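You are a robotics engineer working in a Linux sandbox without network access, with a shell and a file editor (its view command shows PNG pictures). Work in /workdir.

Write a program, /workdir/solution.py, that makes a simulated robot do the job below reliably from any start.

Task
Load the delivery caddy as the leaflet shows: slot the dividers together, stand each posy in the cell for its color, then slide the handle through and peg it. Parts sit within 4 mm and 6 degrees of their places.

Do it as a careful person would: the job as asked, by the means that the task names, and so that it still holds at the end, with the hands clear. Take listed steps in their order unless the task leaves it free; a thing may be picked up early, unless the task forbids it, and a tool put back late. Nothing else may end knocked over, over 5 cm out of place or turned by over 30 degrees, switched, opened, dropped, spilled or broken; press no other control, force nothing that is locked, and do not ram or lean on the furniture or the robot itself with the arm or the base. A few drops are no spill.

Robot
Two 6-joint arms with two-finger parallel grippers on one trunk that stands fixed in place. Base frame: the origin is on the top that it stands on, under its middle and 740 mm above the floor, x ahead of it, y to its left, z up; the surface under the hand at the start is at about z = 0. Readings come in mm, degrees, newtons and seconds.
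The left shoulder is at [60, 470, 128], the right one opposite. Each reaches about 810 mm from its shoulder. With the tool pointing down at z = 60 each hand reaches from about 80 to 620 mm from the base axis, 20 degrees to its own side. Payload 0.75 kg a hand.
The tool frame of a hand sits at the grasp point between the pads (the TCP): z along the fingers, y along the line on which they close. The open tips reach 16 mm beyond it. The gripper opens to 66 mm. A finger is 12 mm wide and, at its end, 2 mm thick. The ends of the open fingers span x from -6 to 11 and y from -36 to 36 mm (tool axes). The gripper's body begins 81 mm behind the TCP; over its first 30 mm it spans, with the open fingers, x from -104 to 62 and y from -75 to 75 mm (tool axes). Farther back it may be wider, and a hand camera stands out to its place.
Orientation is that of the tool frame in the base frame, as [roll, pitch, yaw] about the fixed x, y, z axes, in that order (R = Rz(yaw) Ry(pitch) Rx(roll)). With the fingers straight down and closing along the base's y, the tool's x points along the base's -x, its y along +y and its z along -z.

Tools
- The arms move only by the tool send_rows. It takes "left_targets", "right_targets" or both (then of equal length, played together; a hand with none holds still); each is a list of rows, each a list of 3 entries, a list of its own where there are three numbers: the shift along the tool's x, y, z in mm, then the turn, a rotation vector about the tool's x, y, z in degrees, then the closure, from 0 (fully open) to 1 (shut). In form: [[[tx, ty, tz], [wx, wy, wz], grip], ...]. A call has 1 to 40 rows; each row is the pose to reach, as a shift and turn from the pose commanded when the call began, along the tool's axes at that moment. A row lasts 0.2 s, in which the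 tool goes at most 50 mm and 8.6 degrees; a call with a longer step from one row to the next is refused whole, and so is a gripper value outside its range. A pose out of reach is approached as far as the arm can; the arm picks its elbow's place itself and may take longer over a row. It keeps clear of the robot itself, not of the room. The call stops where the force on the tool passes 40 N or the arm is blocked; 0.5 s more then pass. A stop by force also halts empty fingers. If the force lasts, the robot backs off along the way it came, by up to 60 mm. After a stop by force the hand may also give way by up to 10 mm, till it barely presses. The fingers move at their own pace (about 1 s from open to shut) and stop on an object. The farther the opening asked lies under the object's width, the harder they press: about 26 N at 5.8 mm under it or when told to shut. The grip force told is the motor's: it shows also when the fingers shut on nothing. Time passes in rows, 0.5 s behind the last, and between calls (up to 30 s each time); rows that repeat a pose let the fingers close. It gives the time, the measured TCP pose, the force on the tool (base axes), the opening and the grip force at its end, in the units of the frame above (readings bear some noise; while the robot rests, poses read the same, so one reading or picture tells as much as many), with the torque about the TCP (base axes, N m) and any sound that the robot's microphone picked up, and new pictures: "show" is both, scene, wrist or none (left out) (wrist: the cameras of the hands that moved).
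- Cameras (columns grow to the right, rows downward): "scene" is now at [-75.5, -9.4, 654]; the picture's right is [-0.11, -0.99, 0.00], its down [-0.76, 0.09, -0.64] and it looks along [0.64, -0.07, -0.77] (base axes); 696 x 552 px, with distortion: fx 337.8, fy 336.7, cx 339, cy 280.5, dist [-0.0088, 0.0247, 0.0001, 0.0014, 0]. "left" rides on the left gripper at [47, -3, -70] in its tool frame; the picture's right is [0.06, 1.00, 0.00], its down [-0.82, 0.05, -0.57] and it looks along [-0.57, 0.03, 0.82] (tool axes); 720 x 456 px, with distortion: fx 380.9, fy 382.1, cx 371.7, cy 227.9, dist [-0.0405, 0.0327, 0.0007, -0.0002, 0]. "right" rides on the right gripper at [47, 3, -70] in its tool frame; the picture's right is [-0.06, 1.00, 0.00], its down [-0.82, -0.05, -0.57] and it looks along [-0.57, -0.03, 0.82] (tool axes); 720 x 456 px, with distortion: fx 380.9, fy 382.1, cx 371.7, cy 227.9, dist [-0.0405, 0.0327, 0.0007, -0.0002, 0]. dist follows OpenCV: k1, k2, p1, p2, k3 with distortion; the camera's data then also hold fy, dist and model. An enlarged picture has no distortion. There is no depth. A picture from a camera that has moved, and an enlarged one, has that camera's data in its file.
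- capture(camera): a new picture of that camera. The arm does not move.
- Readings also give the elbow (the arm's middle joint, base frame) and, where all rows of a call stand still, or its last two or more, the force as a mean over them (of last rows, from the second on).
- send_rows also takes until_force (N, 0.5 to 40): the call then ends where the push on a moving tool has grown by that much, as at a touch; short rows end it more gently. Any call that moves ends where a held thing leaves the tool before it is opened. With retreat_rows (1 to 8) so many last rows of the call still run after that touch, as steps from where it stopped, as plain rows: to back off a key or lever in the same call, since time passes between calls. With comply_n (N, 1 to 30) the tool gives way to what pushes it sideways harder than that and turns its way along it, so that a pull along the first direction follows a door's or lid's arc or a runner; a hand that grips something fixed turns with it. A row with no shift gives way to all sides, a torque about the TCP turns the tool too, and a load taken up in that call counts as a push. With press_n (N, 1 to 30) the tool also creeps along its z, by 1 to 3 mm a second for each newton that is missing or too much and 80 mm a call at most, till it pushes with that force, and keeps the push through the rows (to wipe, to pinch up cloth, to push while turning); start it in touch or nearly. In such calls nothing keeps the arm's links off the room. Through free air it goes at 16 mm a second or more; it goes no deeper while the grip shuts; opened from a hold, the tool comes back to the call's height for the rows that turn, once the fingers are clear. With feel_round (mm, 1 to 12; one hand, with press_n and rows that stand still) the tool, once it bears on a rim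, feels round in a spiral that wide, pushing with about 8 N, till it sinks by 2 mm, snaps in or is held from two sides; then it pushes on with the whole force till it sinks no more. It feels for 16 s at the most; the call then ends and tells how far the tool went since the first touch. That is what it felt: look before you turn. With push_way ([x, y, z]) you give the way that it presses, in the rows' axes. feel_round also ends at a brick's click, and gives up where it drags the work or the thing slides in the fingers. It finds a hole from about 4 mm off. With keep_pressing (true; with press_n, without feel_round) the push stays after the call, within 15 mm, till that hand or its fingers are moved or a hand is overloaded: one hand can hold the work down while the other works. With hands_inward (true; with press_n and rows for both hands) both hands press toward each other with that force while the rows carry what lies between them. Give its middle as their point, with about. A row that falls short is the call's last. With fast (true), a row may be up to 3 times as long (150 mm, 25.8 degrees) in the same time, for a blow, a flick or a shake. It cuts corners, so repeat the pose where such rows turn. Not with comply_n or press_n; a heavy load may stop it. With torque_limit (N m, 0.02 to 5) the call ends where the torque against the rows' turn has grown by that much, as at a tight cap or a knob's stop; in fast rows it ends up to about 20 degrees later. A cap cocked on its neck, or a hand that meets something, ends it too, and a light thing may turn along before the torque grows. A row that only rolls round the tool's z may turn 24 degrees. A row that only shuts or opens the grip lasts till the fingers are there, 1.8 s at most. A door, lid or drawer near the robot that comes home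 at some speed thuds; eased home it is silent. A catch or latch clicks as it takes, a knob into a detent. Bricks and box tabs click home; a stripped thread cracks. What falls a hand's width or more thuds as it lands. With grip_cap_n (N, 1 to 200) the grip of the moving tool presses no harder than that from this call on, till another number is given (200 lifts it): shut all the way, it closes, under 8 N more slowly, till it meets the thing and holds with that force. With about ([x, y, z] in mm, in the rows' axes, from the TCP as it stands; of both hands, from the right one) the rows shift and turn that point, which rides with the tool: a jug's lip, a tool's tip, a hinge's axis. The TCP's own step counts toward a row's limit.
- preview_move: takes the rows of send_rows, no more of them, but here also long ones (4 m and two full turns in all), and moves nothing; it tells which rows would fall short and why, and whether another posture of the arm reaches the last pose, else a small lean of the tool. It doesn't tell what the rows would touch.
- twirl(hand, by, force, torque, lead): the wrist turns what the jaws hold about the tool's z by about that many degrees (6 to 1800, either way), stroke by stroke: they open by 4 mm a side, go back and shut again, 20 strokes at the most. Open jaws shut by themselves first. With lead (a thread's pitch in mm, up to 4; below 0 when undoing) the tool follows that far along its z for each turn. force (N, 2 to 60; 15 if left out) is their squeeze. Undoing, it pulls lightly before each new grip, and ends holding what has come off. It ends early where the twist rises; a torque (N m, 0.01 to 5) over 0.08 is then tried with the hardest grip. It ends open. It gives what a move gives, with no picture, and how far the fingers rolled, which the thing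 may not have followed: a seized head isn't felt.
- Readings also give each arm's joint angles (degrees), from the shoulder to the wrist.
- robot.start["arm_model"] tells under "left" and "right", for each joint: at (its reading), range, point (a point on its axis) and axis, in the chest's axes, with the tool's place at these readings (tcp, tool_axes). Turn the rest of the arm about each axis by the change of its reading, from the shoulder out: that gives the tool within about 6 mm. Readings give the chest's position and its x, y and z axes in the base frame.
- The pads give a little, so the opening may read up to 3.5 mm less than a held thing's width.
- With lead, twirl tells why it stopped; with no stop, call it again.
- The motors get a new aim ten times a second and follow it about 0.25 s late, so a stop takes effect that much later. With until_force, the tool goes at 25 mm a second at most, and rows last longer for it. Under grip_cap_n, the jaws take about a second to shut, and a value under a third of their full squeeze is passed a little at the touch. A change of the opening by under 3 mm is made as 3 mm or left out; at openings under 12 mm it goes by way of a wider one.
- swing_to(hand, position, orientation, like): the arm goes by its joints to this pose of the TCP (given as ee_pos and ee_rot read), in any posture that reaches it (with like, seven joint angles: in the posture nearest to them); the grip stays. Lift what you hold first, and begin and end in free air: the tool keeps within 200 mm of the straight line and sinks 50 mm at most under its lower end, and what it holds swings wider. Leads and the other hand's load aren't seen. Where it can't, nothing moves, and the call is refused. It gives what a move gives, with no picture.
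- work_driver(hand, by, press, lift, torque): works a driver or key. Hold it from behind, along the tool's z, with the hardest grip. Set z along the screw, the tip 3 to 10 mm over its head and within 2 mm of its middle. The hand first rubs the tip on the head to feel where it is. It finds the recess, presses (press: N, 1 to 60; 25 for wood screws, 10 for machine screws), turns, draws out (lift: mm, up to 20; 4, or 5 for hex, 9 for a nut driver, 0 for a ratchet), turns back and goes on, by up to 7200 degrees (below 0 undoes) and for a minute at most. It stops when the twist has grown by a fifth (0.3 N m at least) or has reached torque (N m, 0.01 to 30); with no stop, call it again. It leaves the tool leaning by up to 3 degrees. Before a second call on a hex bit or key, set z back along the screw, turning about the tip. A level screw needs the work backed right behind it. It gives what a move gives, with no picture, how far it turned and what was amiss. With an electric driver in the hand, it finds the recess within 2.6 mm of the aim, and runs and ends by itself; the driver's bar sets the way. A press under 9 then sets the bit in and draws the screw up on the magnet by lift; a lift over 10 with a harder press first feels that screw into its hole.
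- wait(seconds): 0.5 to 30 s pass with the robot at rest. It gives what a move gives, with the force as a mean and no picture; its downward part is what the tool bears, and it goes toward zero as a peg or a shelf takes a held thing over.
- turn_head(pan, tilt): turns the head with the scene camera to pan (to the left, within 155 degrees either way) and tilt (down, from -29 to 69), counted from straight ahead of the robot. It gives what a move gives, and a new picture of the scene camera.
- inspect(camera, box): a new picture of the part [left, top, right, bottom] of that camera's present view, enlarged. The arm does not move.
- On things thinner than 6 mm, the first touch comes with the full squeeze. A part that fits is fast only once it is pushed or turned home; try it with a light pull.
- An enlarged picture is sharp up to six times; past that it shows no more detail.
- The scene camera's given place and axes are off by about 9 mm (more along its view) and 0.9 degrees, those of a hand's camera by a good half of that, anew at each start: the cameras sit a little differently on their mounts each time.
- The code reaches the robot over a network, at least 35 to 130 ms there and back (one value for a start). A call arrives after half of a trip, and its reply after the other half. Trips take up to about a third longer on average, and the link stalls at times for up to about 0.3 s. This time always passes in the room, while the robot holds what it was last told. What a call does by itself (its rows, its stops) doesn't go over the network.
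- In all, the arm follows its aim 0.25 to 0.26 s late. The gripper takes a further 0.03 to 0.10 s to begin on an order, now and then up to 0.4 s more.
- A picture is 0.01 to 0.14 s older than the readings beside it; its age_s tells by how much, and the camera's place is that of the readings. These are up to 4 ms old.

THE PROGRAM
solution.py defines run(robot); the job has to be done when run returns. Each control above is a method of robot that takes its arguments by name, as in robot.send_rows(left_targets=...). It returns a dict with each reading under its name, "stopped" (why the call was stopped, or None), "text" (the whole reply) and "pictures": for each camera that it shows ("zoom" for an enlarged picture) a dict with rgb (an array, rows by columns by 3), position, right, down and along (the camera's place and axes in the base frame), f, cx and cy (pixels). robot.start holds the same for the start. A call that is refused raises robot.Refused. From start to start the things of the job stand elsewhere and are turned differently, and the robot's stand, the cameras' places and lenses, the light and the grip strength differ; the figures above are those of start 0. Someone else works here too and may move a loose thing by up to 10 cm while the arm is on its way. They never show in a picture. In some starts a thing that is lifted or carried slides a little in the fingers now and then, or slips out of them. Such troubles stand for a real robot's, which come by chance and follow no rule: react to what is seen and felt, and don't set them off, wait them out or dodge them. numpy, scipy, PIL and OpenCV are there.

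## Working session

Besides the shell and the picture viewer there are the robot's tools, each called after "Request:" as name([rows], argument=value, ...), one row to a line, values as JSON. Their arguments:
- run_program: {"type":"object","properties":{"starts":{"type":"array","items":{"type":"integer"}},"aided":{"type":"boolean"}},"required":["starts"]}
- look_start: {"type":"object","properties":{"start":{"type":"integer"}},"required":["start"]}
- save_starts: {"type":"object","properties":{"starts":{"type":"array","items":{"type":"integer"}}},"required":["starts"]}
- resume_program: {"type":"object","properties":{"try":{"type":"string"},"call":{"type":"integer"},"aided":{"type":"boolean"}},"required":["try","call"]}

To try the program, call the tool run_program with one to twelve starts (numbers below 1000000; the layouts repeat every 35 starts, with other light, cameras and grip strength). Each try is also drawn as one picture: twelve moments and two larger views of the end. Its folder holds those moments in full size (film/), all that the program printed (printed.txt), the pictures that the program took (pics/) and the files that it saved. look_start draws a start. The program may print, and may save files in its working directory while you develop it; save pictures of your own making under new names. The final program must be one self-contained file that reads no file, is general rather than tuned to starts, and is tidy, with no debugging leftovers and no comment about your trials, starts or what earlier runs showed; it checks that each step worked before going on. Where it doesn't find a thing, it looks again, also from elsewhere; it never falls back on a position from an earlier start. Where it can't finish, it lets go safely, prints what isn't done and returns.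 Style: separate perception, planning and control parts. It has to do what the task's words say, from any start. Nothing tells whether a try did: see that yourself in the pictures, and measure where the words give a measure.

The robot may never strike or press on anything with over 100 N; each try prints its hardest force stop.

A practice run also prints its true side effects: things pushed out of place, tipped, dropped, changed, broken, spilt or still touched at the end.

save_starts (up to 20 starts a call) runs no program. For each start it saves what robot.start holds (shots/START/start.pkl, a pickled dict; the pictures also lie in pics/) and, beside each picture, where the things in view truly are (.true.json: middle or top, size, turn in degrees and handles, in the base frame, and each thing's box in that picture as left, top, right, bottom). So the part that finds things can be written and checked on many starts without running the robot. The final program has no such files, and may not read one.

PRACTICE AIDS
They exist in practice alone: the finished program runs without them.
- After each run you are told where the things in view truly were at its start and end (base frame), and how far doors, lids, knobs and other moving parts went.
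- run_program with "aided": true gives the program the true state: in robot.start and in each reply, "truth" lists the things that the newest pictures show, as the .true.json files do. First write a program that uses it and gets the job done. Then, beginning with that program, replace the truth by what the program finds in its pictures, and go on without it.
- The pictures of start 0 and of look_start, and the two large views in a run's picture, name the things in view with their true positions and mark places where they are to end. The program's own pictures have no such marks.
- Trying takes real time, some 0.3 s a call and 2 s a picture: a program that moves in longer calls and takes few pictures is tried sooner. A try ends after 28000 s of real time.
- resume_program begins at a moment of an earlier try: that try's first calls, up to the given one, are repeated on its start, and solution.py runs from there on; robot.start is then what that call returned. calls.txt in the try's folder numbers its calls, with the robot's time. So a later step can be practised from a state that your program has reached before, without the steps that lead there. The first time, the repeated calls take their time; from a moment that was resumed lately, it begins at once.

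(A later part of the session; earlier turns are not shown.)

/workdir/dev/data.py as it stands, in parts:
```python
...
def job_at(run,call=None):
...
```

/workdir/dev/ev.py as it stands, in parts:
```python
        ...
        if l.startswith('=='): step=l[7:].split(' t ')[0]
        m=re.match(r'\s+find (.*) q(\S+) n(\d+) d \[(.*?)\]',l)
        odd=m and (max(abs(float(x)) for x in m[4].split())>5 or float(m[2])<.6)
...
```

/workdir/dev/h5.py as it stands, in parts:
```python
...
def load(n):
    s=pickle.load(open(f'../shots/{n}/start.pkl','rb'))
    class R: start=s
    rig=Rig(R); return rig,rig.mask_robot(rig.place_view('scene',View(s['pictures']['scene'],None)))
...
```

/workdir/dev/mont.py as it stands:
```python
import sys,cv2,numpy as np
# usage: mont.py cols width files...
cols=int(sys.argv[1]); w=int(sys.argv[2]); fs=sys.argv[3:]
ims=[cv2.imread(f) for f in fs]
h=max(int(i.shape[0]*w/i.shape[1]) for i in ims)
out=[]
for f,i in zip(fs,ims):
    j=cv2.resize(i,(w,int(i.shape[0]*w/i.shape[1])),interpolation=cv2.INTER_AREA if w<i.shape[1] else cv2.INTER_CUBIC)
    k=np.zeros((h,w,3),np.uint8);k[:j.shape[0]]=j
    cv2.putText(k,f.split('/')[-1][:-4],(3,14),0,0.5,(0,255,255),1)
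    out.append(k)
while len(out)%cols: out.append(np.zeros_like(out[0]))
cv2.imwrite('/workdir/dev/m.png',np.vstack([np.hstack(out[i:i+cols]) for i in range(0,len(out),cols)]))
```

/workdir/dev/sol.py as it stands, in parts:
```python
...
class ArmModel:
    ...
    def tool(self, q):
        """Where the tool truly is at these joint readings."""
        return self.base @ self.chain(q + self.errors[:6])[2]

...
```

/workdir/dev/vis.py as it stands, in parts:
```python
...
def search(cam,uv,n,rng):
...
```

```bash
cd /workdir/dev; cat > r4.py <<'E'
from data import *
np.set_printoptions(precision=1,suppress=True,linewidth=150)
job=job_at('021_start215',266); a,b=job.arms
print(a.model.errors)
T=pickle.load(open('/workdir/runs/021_start215/truths.pkl','rb'))
for c,t,tr,ee in T:
    if 264<=c<=290: print(c,t,ee,[(th['centre'],th['tilt']) for th in tr if th['name']=='table posy' and abs(th['centre'][0]-124)<30 and abs(th['centre'][1])<40])
L=pickle.load(open('/workdir/runs/021_start215/log.pkl','rb'))
for i,l in enumerate(L):
    m=job.rig.arms[l[0]].model
    if norm(m.tool(l[4][-1])[:2,3]-(124,6))<20: print(i,l[0],len(l[4]),l[4][-1],l[5],m.tool(l[4][-1])[:3,3],m.tool(l[5])[:3,3])
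E
python3 r4.py; sed -n 266,274p ../runs/021_start215/calls.txt; cd ..; python3 dev/mont.py 1 1200 runs/021_start215/o037* runs/021_start215/o039*
```

```text
[-0.7 -0.1  0.   2.3  0.4  1.6 -5.6 -2.   4.7  0.4  0.1 -0.4 -3.2 13.2  1.2 -0.1  0.2  0.6]
264 None [[363.5, 102.2, 120.6], [163.5, -143.6, 294.8]] [([129.0, -5.0, 62.0], 0)]
265 None [[363.5, 102.2, 120.6], [163.5, -143.6, 294.8]] [([129.0, -5.0, 62.0], 0)]
266 None [[363.5, 102.2, 120.6], [163.5, -143.6, 294.8]] [([129.0, -5.0, 62.0], 0)]
267 382.5 [[364.0, 102.2, 122.2], [173.7, -166.6, 364.9]] [([129.0, -5.0, 62.0], 0)]
268 388.2 [[127.2, -12.2, 140.2], [174.1, -166.9, 366.7]] [([122.0, -8.0, 64.0], 7)]
269 None [[127.2, -12.2, 140.2], [174.1, -166.9, 366.7]] [([122.0, -8.0, 64.0], 7)]
270 None [[127.2, -12.2, 140.2], [174.1, -166.9, 366.7]] [([122.0, -8.0, 64.0], 7)]
271 None [[127.2, -12.2, 140.2], [174.1, -166.9, 366.7]] [([122.0, -8.0, 64.0], 7)]
272 390.8 [[125.2, -17.7, 139.8], [174.0, -167.3, 366.7]] [([121.0, -11.0, 65.0], 9)]
273 None [[125.2, -17.7, 139.8], [174.0, -167.3, 366.7]] [([121.0, -11.0, 65.0], 9)]
274 None [[125.2, -17.7, 139.8], [174.0, -167.3, 366.7]] [([121.0, -11.0, 65.0], 9)]
275 None [[125.2, -17.7, 139.8], [174.0, -167.3, 366.7]] [([121.0, -11.0, 65.0], 9)]
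276 None [[125.2, -17.7, 139.8], [174.0, -167.3, 366.7]] [([121.0, -11.0, 65.0], 9)]
277 None [[125.2, -17.7, 139.8], [174.0, -167.3, 366.7]] [([121.0, -11.0, 65.0], 9)]
278 None [[125.2, -17.7, 139.8], [174.0, -167.3, 366.7]] [([121.0, -11.0, 65.0], 9)]
279 None [[125.2, -17.7, 139.8], [174.0, -167.3, 366.7]] [([121.0, -11.0, 65.0], 9)]
280 None [[125.2, -17.7, 139.8], [174.0, -167.3, 366.7]] [([121.0, -11.0, 65.0], 9)]
281 396.2 [[125.4, -17.4, 140.0], [201.6, -178.6, 360.7]] [([121.0, -11.0, 65.0], 9)]
282 397.1 [[125.1, -17.5, 140.2], [201.6, -178.6, 360.5]] [([130.0, -5.0, 63.0], 1)]
283 402.8 [[131.0, -5.6, 128.3], [201.4, -179.0, 360.1]] [([129.0, -4.0, 62.0], 0)]
284 None [[131.0, -5.6, 128.3], [201.4, -179.0, 360.1]] [([129.0, -4.0, 62.0], 0)]
285 None [[131.0, -5.6, 128.3], [201.4, -179.0, 360.1]] [([129.0, -4.0, 62.0], 0)]
286 None [[131.0, -5.6, 128.3], [201.4, -179.0, 360.1]] [([129.0, -4.0, 62.0], 0)]
287 404.8 [[129.0, -4.6, 108.2], [201.4, -179.1, 360.0]] [([129.0, -4.0, 62.0], 0)]
288 406.0 [[130.2, -5.2, 74.4], [201.4, -179.1, 359.9]] [([129.0, -4.0, 62.0], 0)]
289 407.6 [[130.3, -4.8, 73.7], [201.4, -179.2, 359.9]] [([129.0, -4.0, 62.0], 0)]
290 409.3 [[130.8, -6.1, 123.0], [201.4, -179.2, 359.8]] [([129.0, -6.0, 110.0], 0)]
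125 left 24 [82.7 26.3 71.8 -2.5 81.6  9.8] [82.9 25.2 71.4 -2.1 81.3  9.7] [124.9   3.5 130.5] [122.2   0.7 142. ]
127 left 25 [ 82.6  25.5  73.1  -2.5  81.1 129.8] [ 82.6  25.8  72.8  -2.7  81.4 129.8] [124.9   7.4 130.5] [125.8   7.3 130.1]
128 left 2 [ 82.6  26.2  75.9  -2.4  77.6 129.8] [ 82.6  26.2  75.9  -2.3  77.8 129.9] [124.4   7.7 109.8] [123.9   8.3 109.9]
129 left 3 [ 82.6  27.9  79.6  -2.4  72.2 129.8] [ 82.7  28.   79.6  -2.6  72.1 129.6] [124.4   7.8  76.8] [124.9   7.6  76.3]
130 left 5 [ 82.6  25.5  74.1  -2.6  80.  129.5] [ 82.6  25.9  73.6  -2.6  80.3 129.6] [125.2   7.9 125.6] [125.6   6.9 124.7]
266 379.2 s inspect
267 382.5 s send_rows
268 388.2 s send_rows
269 388.3 s inspect
270 388.4 s inspect
271 388.9 s capture
272 390.8 s send_rows
273 391.0 s capture
274 391.1 s capture
```

View /workdir/dev/m.png

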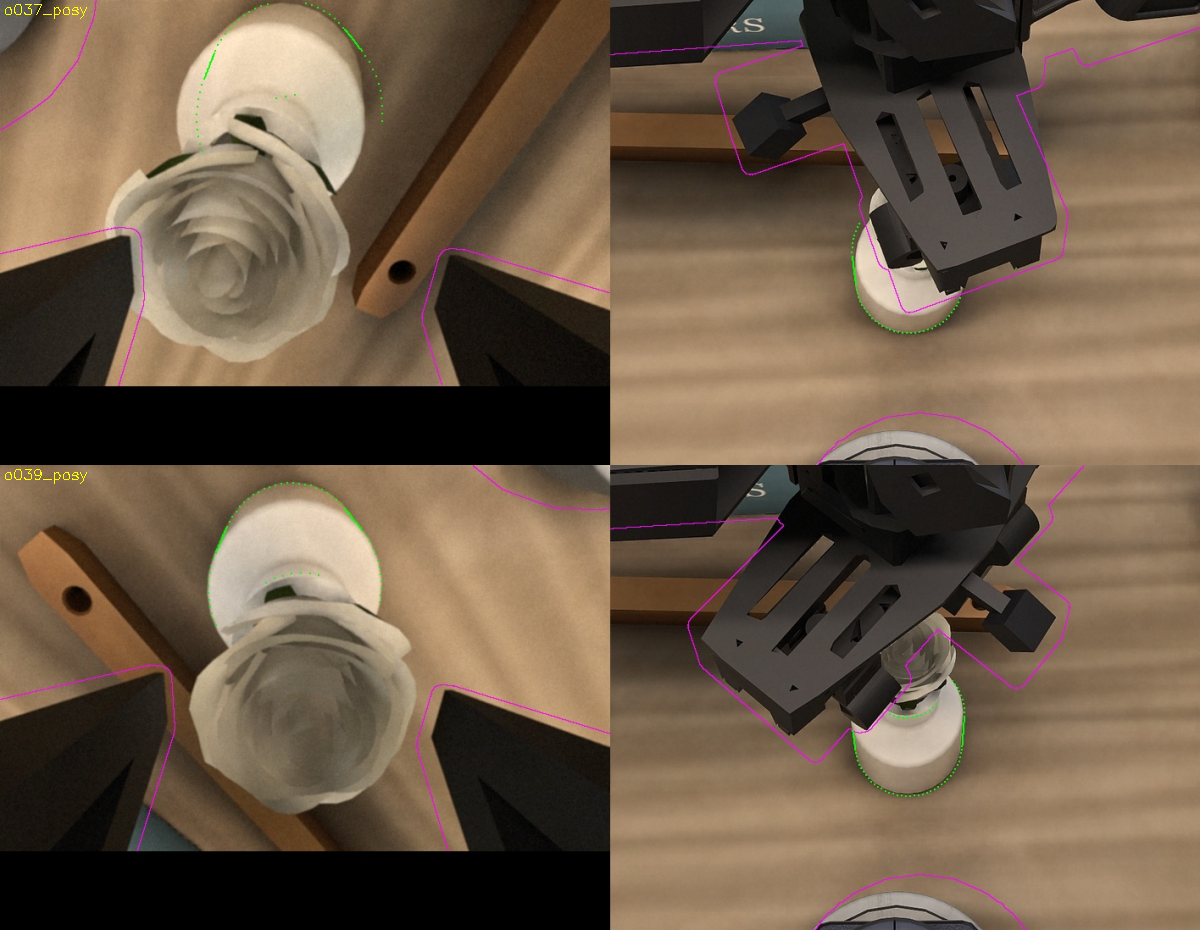

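```bash
cd /workdir/dev; cat > fin.py <<'E'
"""final offsets from truth: python3 fin.py PATTERN"""
import sys,glob,pickle,re,numpy as np
np.set_printoptions(precision=1,suppress=True,linewidth=200)
for f in sorted(sum([glob.glob(f'/workdir/runs/{p}/truths.pkl') for p in sys.argv[1:]],[])):
    T=pickle.load(open(f,'rb'))
    tr=next(t[2] for t in T[::-1] if len(t[2])==16)
    c=np.array(tr[0]['centre']); y=np.radians(tr[0]['yaw']); ax=np.array([np.cos(y),np.sin(y),0])
    if ax[1]>0: ax=-ax
    L=open(f.replace('truths.pkl','out.txt')).read().split('\n')
    i=[k for k,l in enumerate(L) if 'seat the handle' in l]
    if not i: continue
    i=i[-1]; pl=[l for l in L[:i] if 'plan bar' in l][-1].split()
    st=[re.search(r'\[(.*?)\]',l)[1].split()[0] for l in L[:i] if l.startswith('   stage')][-2:]
    fd=[re.search(r'd \[(.*?)\]',l)[1].split()[0] for l in L[:i] if l.startswith('   find bar')][-1:]
    off=[round(float((np.array(t['centre'])-c)@ax),1) for t in tr[-3:]]
    print(f.split('/')[3],pl[-4],off,'stage',st,'d',fd,L[i].split('handle')[1])
E
python3 fin.py '016*' '019*' '021*'
```

```text
016_start145 left [-1.0, -248.8, -147.1] stage ['0.4', '0.6'] d ['-0.']  True [ 0.5 -0.  -0.7]
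016_start147 left [-1.0, -146.0, 145.0] stage ['0.2', '0.7'] d ['-0.4']  True [-0.2 -0.4 -0.6]
016_start149 left [1.0, 146.3, -145.3] stage ['0.2', '-0.'] d ['-0.6']  True [ 0.4 -0.6 -0.8]
016_start151 right [-0.2, -320.7, -146.3] stage ['0.4', '-0.3'] d ['0.']  True [ 0.3 -0.  -0.8]
016_start154 right [2.0, 147.5, -144.5] stage ['0.6', '0.2'] d ['0.5']  True [-0.5  0.5 -0.7]
016_start158 left [2.0, 147.0, -145.0] stage ['-0.8', '-0.3'] d ['0.7']  True [ 0.1  0.7 -0.7]
019_start175 right [2.0, -145.0, 146.0] stage ['1.', '-0.9'] d ['0.1']  True [ 1.7  0.1 -0.6]
019_start179 left [1.0, 146.0, -145.0] stage ['0.8', '0.2'] d ['-0.3']  True [-0.  -0.3 -0.6]
019_start180 left [0.0, -311.0, -145.1] stage ['0.3', '-0.7'] d ['-0.2']  True [-0.4 -0.2 -0.7]
019_start187 left [2.2, -143.8, 149.2] stage ['-0.3', '-0.4'] d ['0.']  True [ 0.6  0.2 -0.7]
019_start192 left [1.0, 146.1, -145.2] stage ['-0.3', '0.3'] d ['0.2']  True [-0.2  0.3 -0.7]
019_start204 right [2.0, 148.4, -143.5] stage ['0.2', '0.6'] d ['0.']  True [-0.2  0.  -0.6]
019_start207 left [1.0, 146.4, -144.3] stage ['-0.1', '0.6'] d ['0.4']  True [ 0.7  0.4 -0.7]
019_start208 left [1.0, -144.5, 146.5] stage ['0.2', '0.5'] d ['0.2']  True [-0.5  0.4 -0.8]
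019_start209 left [0.1, -146.2, 145.3] stage ['-0.', '1.4'] d ['-0.1']  True [-0.5 -0.  -0.5]
021_start212 left [2.0, -144.3, 148.2] stage ['-0.9', '0.5'] d ['-0.2']  True [-0.8 -0.2 -0.6]
021_start213 left [3.0, 149.0, -143.0] stage ['0.3', '0.4'] d ['0.7']  True [-0.2  0.7 -0.7]
021_start215 right [2.0, -144.1, 148.1] stage ['0.1', '-0.5'] d ['-0.4']  True [ 1.7 -0.5 -0.6]
021_start216 left [0.0, 145.3, -145.3] stage ['-1.1', '0.9'] d ['0.1']  True [-0.5  0.1 -0.6]
021_start220 left [0.0, -145.6, 145.7] stage ['-0.5', '-0.2'] d ['0.1']  True [-0.3  0.2 -0.7]
021_start221 left [-1.0, 145.8, -145.7] stage ['0.2', '0.9'] d ['0.5']  True [-0.8  0.7 -0.8]
021_start225 left [1.9, -143.5, 146.4] stage ['-0.4', '0.3'] d ['0.6']  True [ 0.2  0.6 -0.7]
021_start226 left [1.0, 147.3, -144.4] stage ['-0.8', '0.7'] d ['0.1']  True [ 0.1  0.1 -0.7]
021_start229 right [2.0, -143.4, 148.4] stage ['-0.2', '0.4'] d ['0.2']  True [-0.8  0.3 -0.6]
021_start231 left [1.0, 146.0, -144.0] stage ['1.', '-1.'] d ['0.4']  True [ 1.5  0.4 -0.5]
021_start232 left [3.0, -143.1, 149.1] stage ['0.1', '0.3'] d ['-0.4']  True [-0.3 -0.4 -0.8]
021_start234 left [0.9, -144.9, 145.5] stage ['-1.6', '0.5'] d ['0.8']  True [-0.5  0.6 -0.9]
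```

```bash
cd /workdir/dev; cat > r4.py <<'E'
import sys,glob,pickle,re,numpy as np
np.set_printoptions(precision=1,suppress=True,linewidth=200)
for f in sorted(sum([glob.glob(f'/workdir/runs/{p}/truths.pkl') for p in sys.argv[1:]],[])):
    T=pickle.load(open(f,'rb')); seq=[]
    for c_,t,tr,ee in T:
        d={x['name']:x for x in tr}
        if 'handle bar' not in d or 'delivery caddy' not in d: continue
        c=np.array(d['delivery caddy']['centre']); y=np.radians(d['delivery caddy']['yaw']); ax=np.array([np.cos(y),np.sin(y),0])
        if ax[1]>0: ax=-ax
        o=(np.array(d['handle bar']['centre'])-c)
        if o[2]>55 and abs(o@ax)<25 and np.linalg.norm(o[:2])<25 and (not seq or abs(seq[-1][1]-o@ax)>0.5): seq.append((c_,round(float(o@ax),1)))
    L=open(f.replace('truths.pkl','out.txt')).read().split('\n')
    st=[l.split()[-1] for l in L if l.startswith('==') and 'peg' in l]
    se=[l.split('True')[-1] for l in L if 'seat the handle' in l or ('seat' in l and 'peg' in l)]
    if seq: print(f.split('/')[3][-3:],seq,st,[s.strip(' [').split()[0] for s in se])
E
python3 r4.py '019*' '021*'
```

```text
175 [(429, 19.0), (434, 2.0), (462, 1.0), (463, -1.0), (502, 3.0), (507, 2.0)] ['439', '468'] ['1.7', '-0.2', '-0.1', '1.1', '-0.4']
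179 [(469, -20.0), (473, -19.0), (474, 0.0), (499, -1.0), (540, 0.0), (544, 1.0)] ['479', '504'] ['-0.', '-0.1', '0.5', '1.', '0.4']
180 [(510, -20.0), (514, -18.0), (515, -1.0), (541, 0.0)] ['520', '546', '563'] ['-0.4', '1.']
187 [(454, -18.4), (458, -17.7), (459, -1.2), (460, 1.0), (488, 0.0), (526, 1.2), (530, 3.2), (532, 2.2)] ['465', '493'] ['0.6', '0.6', '2.2', '1.9', '2.4']
192 [(446, -19.0), (450, -18.1), (451, -1.0), (515, 0.0), (519, 1.0)] ['456', '482'] ['-0.2', '-0.', '0.', '1.6', '0.2']
204 [(497, 19.1), (498, 18.1), (502, 1.0), (503, 0.0), (529, -1.0), (530, 0.0), (555, 1.0), (556, 2.0)] ['508', '535'] ['-0.2', '0.9', '1.7', '2.4', '1.7']
207 [(472, -18.0), (477, 1.0), (547, 2.0), (548, 1.0)] ['482', '507'] ['0.7', '0.6', '-0.7', '1.2', '-0.3']
208 [(471, -18.4), (476, -1.0), (542, 0.0), (547, 1.0)] ['481', '508'] ['-0.5', '0.7', '0.5', '2.', '0.6']
209 [(474, -20.0), (478, -18.0), (479, -0.9), (545, 0.0)] ['484', '509'] ['-0.5', '0.', '-0.5', '0.6', '-0.6']
212 [(523, -19.1), (527, -18.0), (528, -1.0), (598, 0.0), (599, 2.0)] ['533', '560'] ['-0.8', '0.1', '2.3', '2.7', '2.6']
213 [(596, -19.0), (600, -18.0), (601, -0.0), (626, -2.0), (627, -3.0), (657, -0.0), (658, -1.0), (683, -0.0), (688, 1.0), (714, 2.0), (715, 3.0)] ['606', '640', '675', '693'] ['-0.2', 'seat', '1.', '1.9', '2.1', '2.4']
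215 [(480, 18.0), (485, -0.0), (486, 1.0), (513, -1.0), (552, 0.0), (553, 2.0), (557, 3.0), (558, 2.0)] ['490', '518'] ['1.7', '-0.1', '2.3', '2.2', '2.5']
216 [(475, -19.0), (477, -18.0), (479, -17.0), (480, -1.0), (531, 0.0)] ['485', '510'] ['-0.5', '0.2', '-0.8', '0.8', '-0.7']
220 [(486, -18.1), (491, -1.0), (492, 0.0)] ['496', '524'] ['-0.3', '0.7', '-0.8', '0.6', '-0.7']
221 [(484, -19.2), (489, -2.0), (490, -1.0)] ['494', '520'] ['-0.8', '1.', '-0.6', '1.1', '-0.5']
225 [(630, -18.1), (631, -17.1), (634, -18.1), (635, -0.1), (703, 0.9), (708, 1.9)] ['640', '669'] ['0.2', '0.8', '0.5', '2.4', '0.4']
226 [(460, -18.4), (464, -17.5), (465, -1.0), (466, 0.0), (530, 1.0)] ['470', '497'] ['0.1', '-0.1', '1.', '1.6', '1.1']
229 [(494, 18.0), (499, 1.0), (500, 0.1), (501, -0.9), (529, 0.0), (572, 2.0)] ['505', '534'] ['-0.8', '0.9', '1.9', '2.4', '2.1']
231 [(460, -19.0), (463, -18.0), (464, -19.0), (465, -2.0), (466, 1.0), (492, 2.0), (493, 4.0), (494, 1.0)] ['471', '499'] ['1.5', '2.3', '-0.3', '2.', '-0.2']
232 [(532, -19.0), (536, -18.0), (537, 0.0), (561, -1.0), (562, -2.0), (603, 1.0), (607, 2.0), (608, 3.0)] ['542', '567'] ['-0.3', '-1.9', '2.3', '2.2', '2.5']
234 [(471, -19.0), (475, -16.1), (476, 0.0), (551, 0.9)] ['481', '508'] ['-0.5', '0.6', '-0.4', '1.4', '-0.4']
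```

```bash
cd /workdir; for s in 232 213 212; do echo "#### $s"; sed -n '/== the left peg/,$p' runs/021_start$s/out.txt | sed 's/  */ /g' | cut -c1-150; done
```

```text
#### 232
== the left peg t 723.3 real 883 call 542
 plan peg [170. -62. 8.] 1.0 Pick left lean 90 at -12 (0.4s) call 542
 plan peg [471. 193. 7.] 3.2 Pick left lean 90 at -12 (0.2s) call 542
 find peg q0.76 n236 d [ 0. -0.1 -0.3 -0. -0. -0. ] o 84
 find peg q0.79 n115 d [ 0.2 -0.2 -1.2 0. 0. 0.3] o 85
 grip 734.3 left [178.5 -70.8 16.2] F [-0.6, 4.2, 3.3] o 14.8 18.8 
 plan peg [171. -64. 31.] 1.6 Insert left (0.0s) call 550
 find peg q0.88 n162 d [ 1.2 0.2 -1.5 -0. -0.1 0.5] o 86
 stage [ 0.4 0.9 -0.1 -0.1 0.1 -0.1] F [1.1, -0.5, 2.9] o 14.8
 find peg q0.74 n75 d [-1.2 -0.7 3. -0. 1. 0.4] o 87
 stage [ 1.3 -1. -1. 0.1 0.2 0.1] F [1.0, -0.7, 2.6] o 14.8
 stage [0.4 0.1 0.6 0.1 0.1 0. ] F [0.1, -0.8, 3.5] o 14.8
 find peg q0.92 n144 d [ 0.6 1.9 -0.5 -0.2 0.1 -0. ] o 88
 seat the left peg True [-1.9 0.1 -0.5]
== the right peg t 752.4 real 925 call 567
 plan peg [471. 193. 7.] 5.3 Pick left lean 100 at -12 (7.1s) call 567
 find peg q0.77 n120 d [ 0.2 -0.3 -0.5 0. -0. -2.1] o 89
 find peg q0.79 n120 d [ 0.1 0. -0.2 0. -0. 0. ] o 90
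 grip 771.8 left [482.1 200.4 18.2] F [1.5, -2.3, 9.3] o 14.8 17.1 
 plan peg [471. 193. 31.] 4.0 Lay left (3.4s) call 575
 find peg q0.77 n183 d [ 1. 1.2 0.2 -0.1 2.5 -0.1] o 91
 plan peg [175. -0. 8.] 1.0 Pick right lean 80 at -11 (0.5s) call 584
 find peg q0.77 n259 d [-1.4 2.6 -0.1 -0. 0. -1.4] o 92
 find peg q0.81 n135 d [ 0. 0.3 -2. -0. 0. -0.2] o 93
 grip 807.1 right [185. 13.7 16.7] F [-0.2, -1.5, 3.1] o 15.0 16.2 
 plan peg [175. 5. 27.] 1.0 Insert right (0.0s) call 594
 find peg q0.83 n194 d [ 0.8 -1. -3.1 -0.1 0.3 0.3] o 94
 stage [ 0.1 -0.9 0.3 -0.3 -0. 0.1] F [-4.0, -3.0, 1.7] o 14.8
 find peg q0.79 n119 d [-1.1 0.1 2.9 0.1 0.4 -0.3] o 95
 stage [-0.5 0.3 -1.4 0.3 0.2 -0.1] F [1.5, 2.2, -0.3] o 15.0
 stage [-0.1 0.3 1.3 0.1 -0.1 -0.1] F [-0.7, -0.4, 3.9] o 14.8
 find peg q0.86 n205 d [-0.2 -2.3 -0.8 0.3 -0.3 0. ] o 96
 seat the right peg True [ 2.3 -0.5 -0.9]
 find peg q0.90 n182 d [-0.3 -4.1 -0.5 0.3 0.2 -0. ] o 97
 seat the left peg True [ 2.2 0.1 -1. ]
 find peg q0.88 n214 d [ 0. -0.2 -0.2 0. 0.2 0. ] o 98
 seat the right peg True [ 2.5 -0.5 -1.2]
The caddy is loaded.
done 619 266 1007
#### 213
== the left peg t 863.0 real 1008 call 606
 plan peg [433. 250. 7.] 3.9 Pick left lean 100 at -12 (6.9s) call 606
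 plan peg [175. -75. 8.] 4.4 Pick left lean 90 at -12 (10.4s) call 606
 find peg q0.76 n179 d [ -0.3 3.5 -0.2 -0. 0. -14.3] o 84
 find peg q0.80 n134 d [ 0.2 0. -0.3 0. 0. -0. ] o 85
 grip 890.9 left [444.9 253.3 18.5] F [0.2, -1.5, 7.8] o 14.6 18.7 
 plan peg [432. 255. 29.] 3.2 Insert left (3.7s) call 614
 find peg q0.88 n171 d [-0.5 -0.2 -1.3 -0.1 -0.2 -0.2] o 86
 stage [ 0.2 0.4 -0.6 0. 0.1 0. ] F [1.8, -0.3, 1.7] o 14.6
 find peg q0.77 n67 d [-1.3 -0.2 4. -0.1 1. -0.3] o 87
 stage [ 0.4 -0.4 -0.1 -0.1 0.1 0.2] F [1.9, -0.6, 2.4] o 14.6
 stage [-0.5 0.2 2.9 0.3 -0.6 0.2] F [-1.2, -1.4, 6.6] o 14.6
 find peg q0.94 n145 d [ 0.4 3.1 -1.4 -0.6 0.2 0. ] o 88
 seat the left peg False [-3.1 1. -1.5]
Setback: the left peg is not in its place.
 RECOVER False call 632
 update 13 lost [] moved []
== the left peg t 913.3 real 1076 call 640
 plan peg [301. 218. 159.] 1.5 Pick left lean 70 at -10 (0.3s) call 640
 plan peg [175. -75. 8.] 4.4 Pick left lean 90 at -12 (9.9s) call 640
 find peg q0.70 n131 d [-0.3 0.2 -0.1 -0. 0.1 -0.1] o 89
 find peg q0.77 n68 d [ 0. 0.2 1.6 0. -0. 0. ] o 90
 grip 934.8 left [300.3 229.2 176.1] F [2.2, 0.6, 2.4] o 14.6 17.4 
 plan peg [299. 219. 183.] 1.1 Insert left (0.0s) call 648
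 find peg q0.82 n217 d [ 0.1 0.2 -0.3 0.7 -0.5 -0.8] o 91
 stage [ 0.1 -0.6 0.3 0.1 0.2 0. ] F [2.0, 1.5, 1.6] o 14.6
 WIGGLE peg 2.0 lag 10.2 call 655
 WIGGLE peg 3.5 lag 9.1 call 656
Setback: the peg does not go in.
 RECOVER True call 659
 update 16 lost [] moved []
 update 17 lost [] moved []
== the left peg t 964.3 real 1138 call 675
 plan peg [198. 469. 295.] 1.6 Insert left (0.0s) call 675
 find peg q0.89 n210 d [-2.9 0.2 -0.5 0.3 -2.3 -0.3] o 92
 stage [-0.1 -0.5 -0.1 -0.1 0.2 0.1] F [1.2, 0.5, 2.1] o 14.6
 find peg q0.86 n104 d [ 1. 0. 0.3 -0.2 0. 0.2] o 93
 stage [ 0.7 1.1 -0.4 0.1 0. 0. ] F [-0.6, -0.7, -3.7] o 14.6
 stage [0.2 1.5 0.6 0.2 0.1 0.1] F [-1.1, 1.7, 4.0] o 14.6
 find peg q0.82 n201 d [ 0.9 -1. -0.8 -0.1 -0.2 -0. ] o 94
 seat the left peg True [ 1. 1.6 -0.9]
== the right peg t 986.0 real 1164 call 693
 plan peg [174. -76. 8.] 3.1 Pick right lean 70 at -10 (9.9s) call 693
 find peg q0.61 n196 d [ 0.5 -0.5 -2.1 0.1 0.1 0.2] o 95
 find peg q0.82 n125 d [-0.2 0.4 -0.6 -0. -0. 0.1] o 96
 grip 1010.4 right [183.9 -90.1 17.7] F [-2.9, -9.1, 14.4] o 14.7 19.1 
 plan peg [174. -75. 22.] 1.2 Insert right (0.0s) call 703
 find peg q0.88 n249 d [ 2.7 -1.3 -2.7 -0.1 -0.2 0.3] o 97
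 stage [-0.8 0.9 -0.4 0.1 0.2 -0.1] F [0.7, -0.5, 0.9] o 14.7
 find peg q0.73 n140 d [-1.2 0. 2.7 -0.3 -0.4 0.2] o 98
 stage [-0.6 1.2 -2. 0. 0.3 0.4] F [4.0, 4.2, -1.5] o 14.6
 stage [-0.5 0.7 0.5 0.1 0. 0.3] F [-0.6, 0.3, 3.6] o 14.6
 find peg q0.73 n181 d [-1.4 -1.8 -0. -0.2 -0.5 0. ] o 99
 seat the right peg True [ 1.9 -0.7 0.1]
 find peg q0.88 n200 d [-0.8 -1.1 -0.2 0.2 0.1 0. ] o 100
 seat the left peg True [ 2.1 0.9 -1.2]
 find peg q0.84 n211 d [-0.1 -0.5 -1.3 0.1 0.4 -0. ] o 101
 seat the right peg True [ 2.4 -0.9 -1.2]
The caddy is loaded.
done 726 309 1220
#### 212
== the left peg t 768.4 real 867 call 533
 plan peg [175. 1. 6.] 2.1 Pick left lean 80 at -11 (2.0s) call 533
 plan peg [233. 195. 8.] 4.1 Pick left lean 120 at -12 (18.2s) call 533
 find peg q0.69 n115 d [-1.2 0.8 0.1 -0. -0. -0.8] o 86
 find peg q0.69 n115 d [-0.6 0.6 0.1 0. 0. 0. ] o 87
 grip 786.7 left [162.7 13.5 17.1] F [-0.4, 1.4, 3.8] o 14.6 19.5 
 plan peg [174. 1. 30.] 2.4 Insert left (0.1s) call 541
 find peg q0.88 n245 d [ 2.1 0.5 -2.1 -0.4 -1.3 1. ] o 88
 stage [ 0.5 -0.1 -0.7 -0.1 0.1 -0. ] F [2.8, 0.9, -1.3] o 14.6
 find peg q0.82 n137 d [-0.6 -0.4 0.8 -0. 1.3 0.1] o 89
 stage [-0.1 1. -0.1 0. 0.1 0.2] F [1.4, -0.7, 1.7] o 14.6
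 stage [-0. -0.6 0.2 0. -0. 0.2] F [0.1, 0.5, 3.2] o 14.6
 find peg q0.85 n184 d [-0.6 -0.2 -1. 0. -0.7 -0. ] o 90
 seat the left peg True [ 0.1 -0.6 -1. ]
== the right peg t 807.6 real 938 call 560
 plan peg [233. 195. 8.] 4.1 Pick left lean 120 at -12 (6.7s) call 560
 find peg q0.75 n127 d [-0.6 -0.5 0.5 0. -0. -0.6] o 91
 find peg q0.75 n127 d [-0.1 -0. 0.1 0. -0. -0. ] o 92
 grip 829.2 left [239.7 196.6 18.9] F [-2.0, -2.8, 8.2] o 14.8 19.2 
 plan peg [231. 193. 31.] 4.1 Lay left (3.2s) call 569
 find peg q0.85 n79 d [-0.8 0.5 0.8 0.5 -1.2 0.4] o 93
 plan peg [175. 0. 8.] 1.0 Pick right lean 80 at -11 (0.5s) call 578
 find peg q0.70 n226 d [-0.1 -0.3 -0.6 -0. 0. 0.3] o 94
 find peg q0.81 n127 d [-0.5 0.6 -1.6 -0. 0. -0.2] o 95
 grip 860.8 right [185.8 10.3 16.7] F [1.5, -0.1, 6.3] o 14.6 19.3 
 plan peg [177. 1. 28.] 1.2 Insert right (0.0s) call 587
 find peg q0.80 n147 d [-0.3 1.1 -1.4 0.1 3.1 -0.4] o 96
 stage [-0.4 -0.2 0.1 0.1 0.1 0.1] F [-3.6, -4.5, -0.1] o 14.6
 find peg q0.77 n67 d [-0.6 0.4 0.6 -0.1 -0.5 0.2] o 97
 stage [-0. 0.2 -1.3 -0. -0.2 -0.2] F [4.1, 3.5, -2.0] o 14.6
 stage [-0.5 0.8 0.5 0. -0.1 0.1] F [0.2, 1.3, 1.3] o 14.6
 find peg q0.85 n151 d [-0.2 -2.3 -1.3 0.4 -0.3 0. ] o 98
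 seat the right peg True [ 2.3 -0.6 -1. ]
 find peg q0.77 n132 d [-0.2 -2.6 0. -0.1 -0. -0. ] o 99
 seat the left peg True [ 2.7 -1. -1. ]
 find peg q0.89 n220 d [ 0.3 -0.3 -0.1 -0.1 0.2 0. ] o 100
 seat the right peg True [ 2.6 -0.3 -1.1]
The caddy is loaded.
done 610 243 1021
```

```bash
cd /workdir; python3 dev/mont.py 1 1800 runs/021_start213/o086* runs/021_start213/o087* runs/021_start232/o095*
```

```text
(no output)
```

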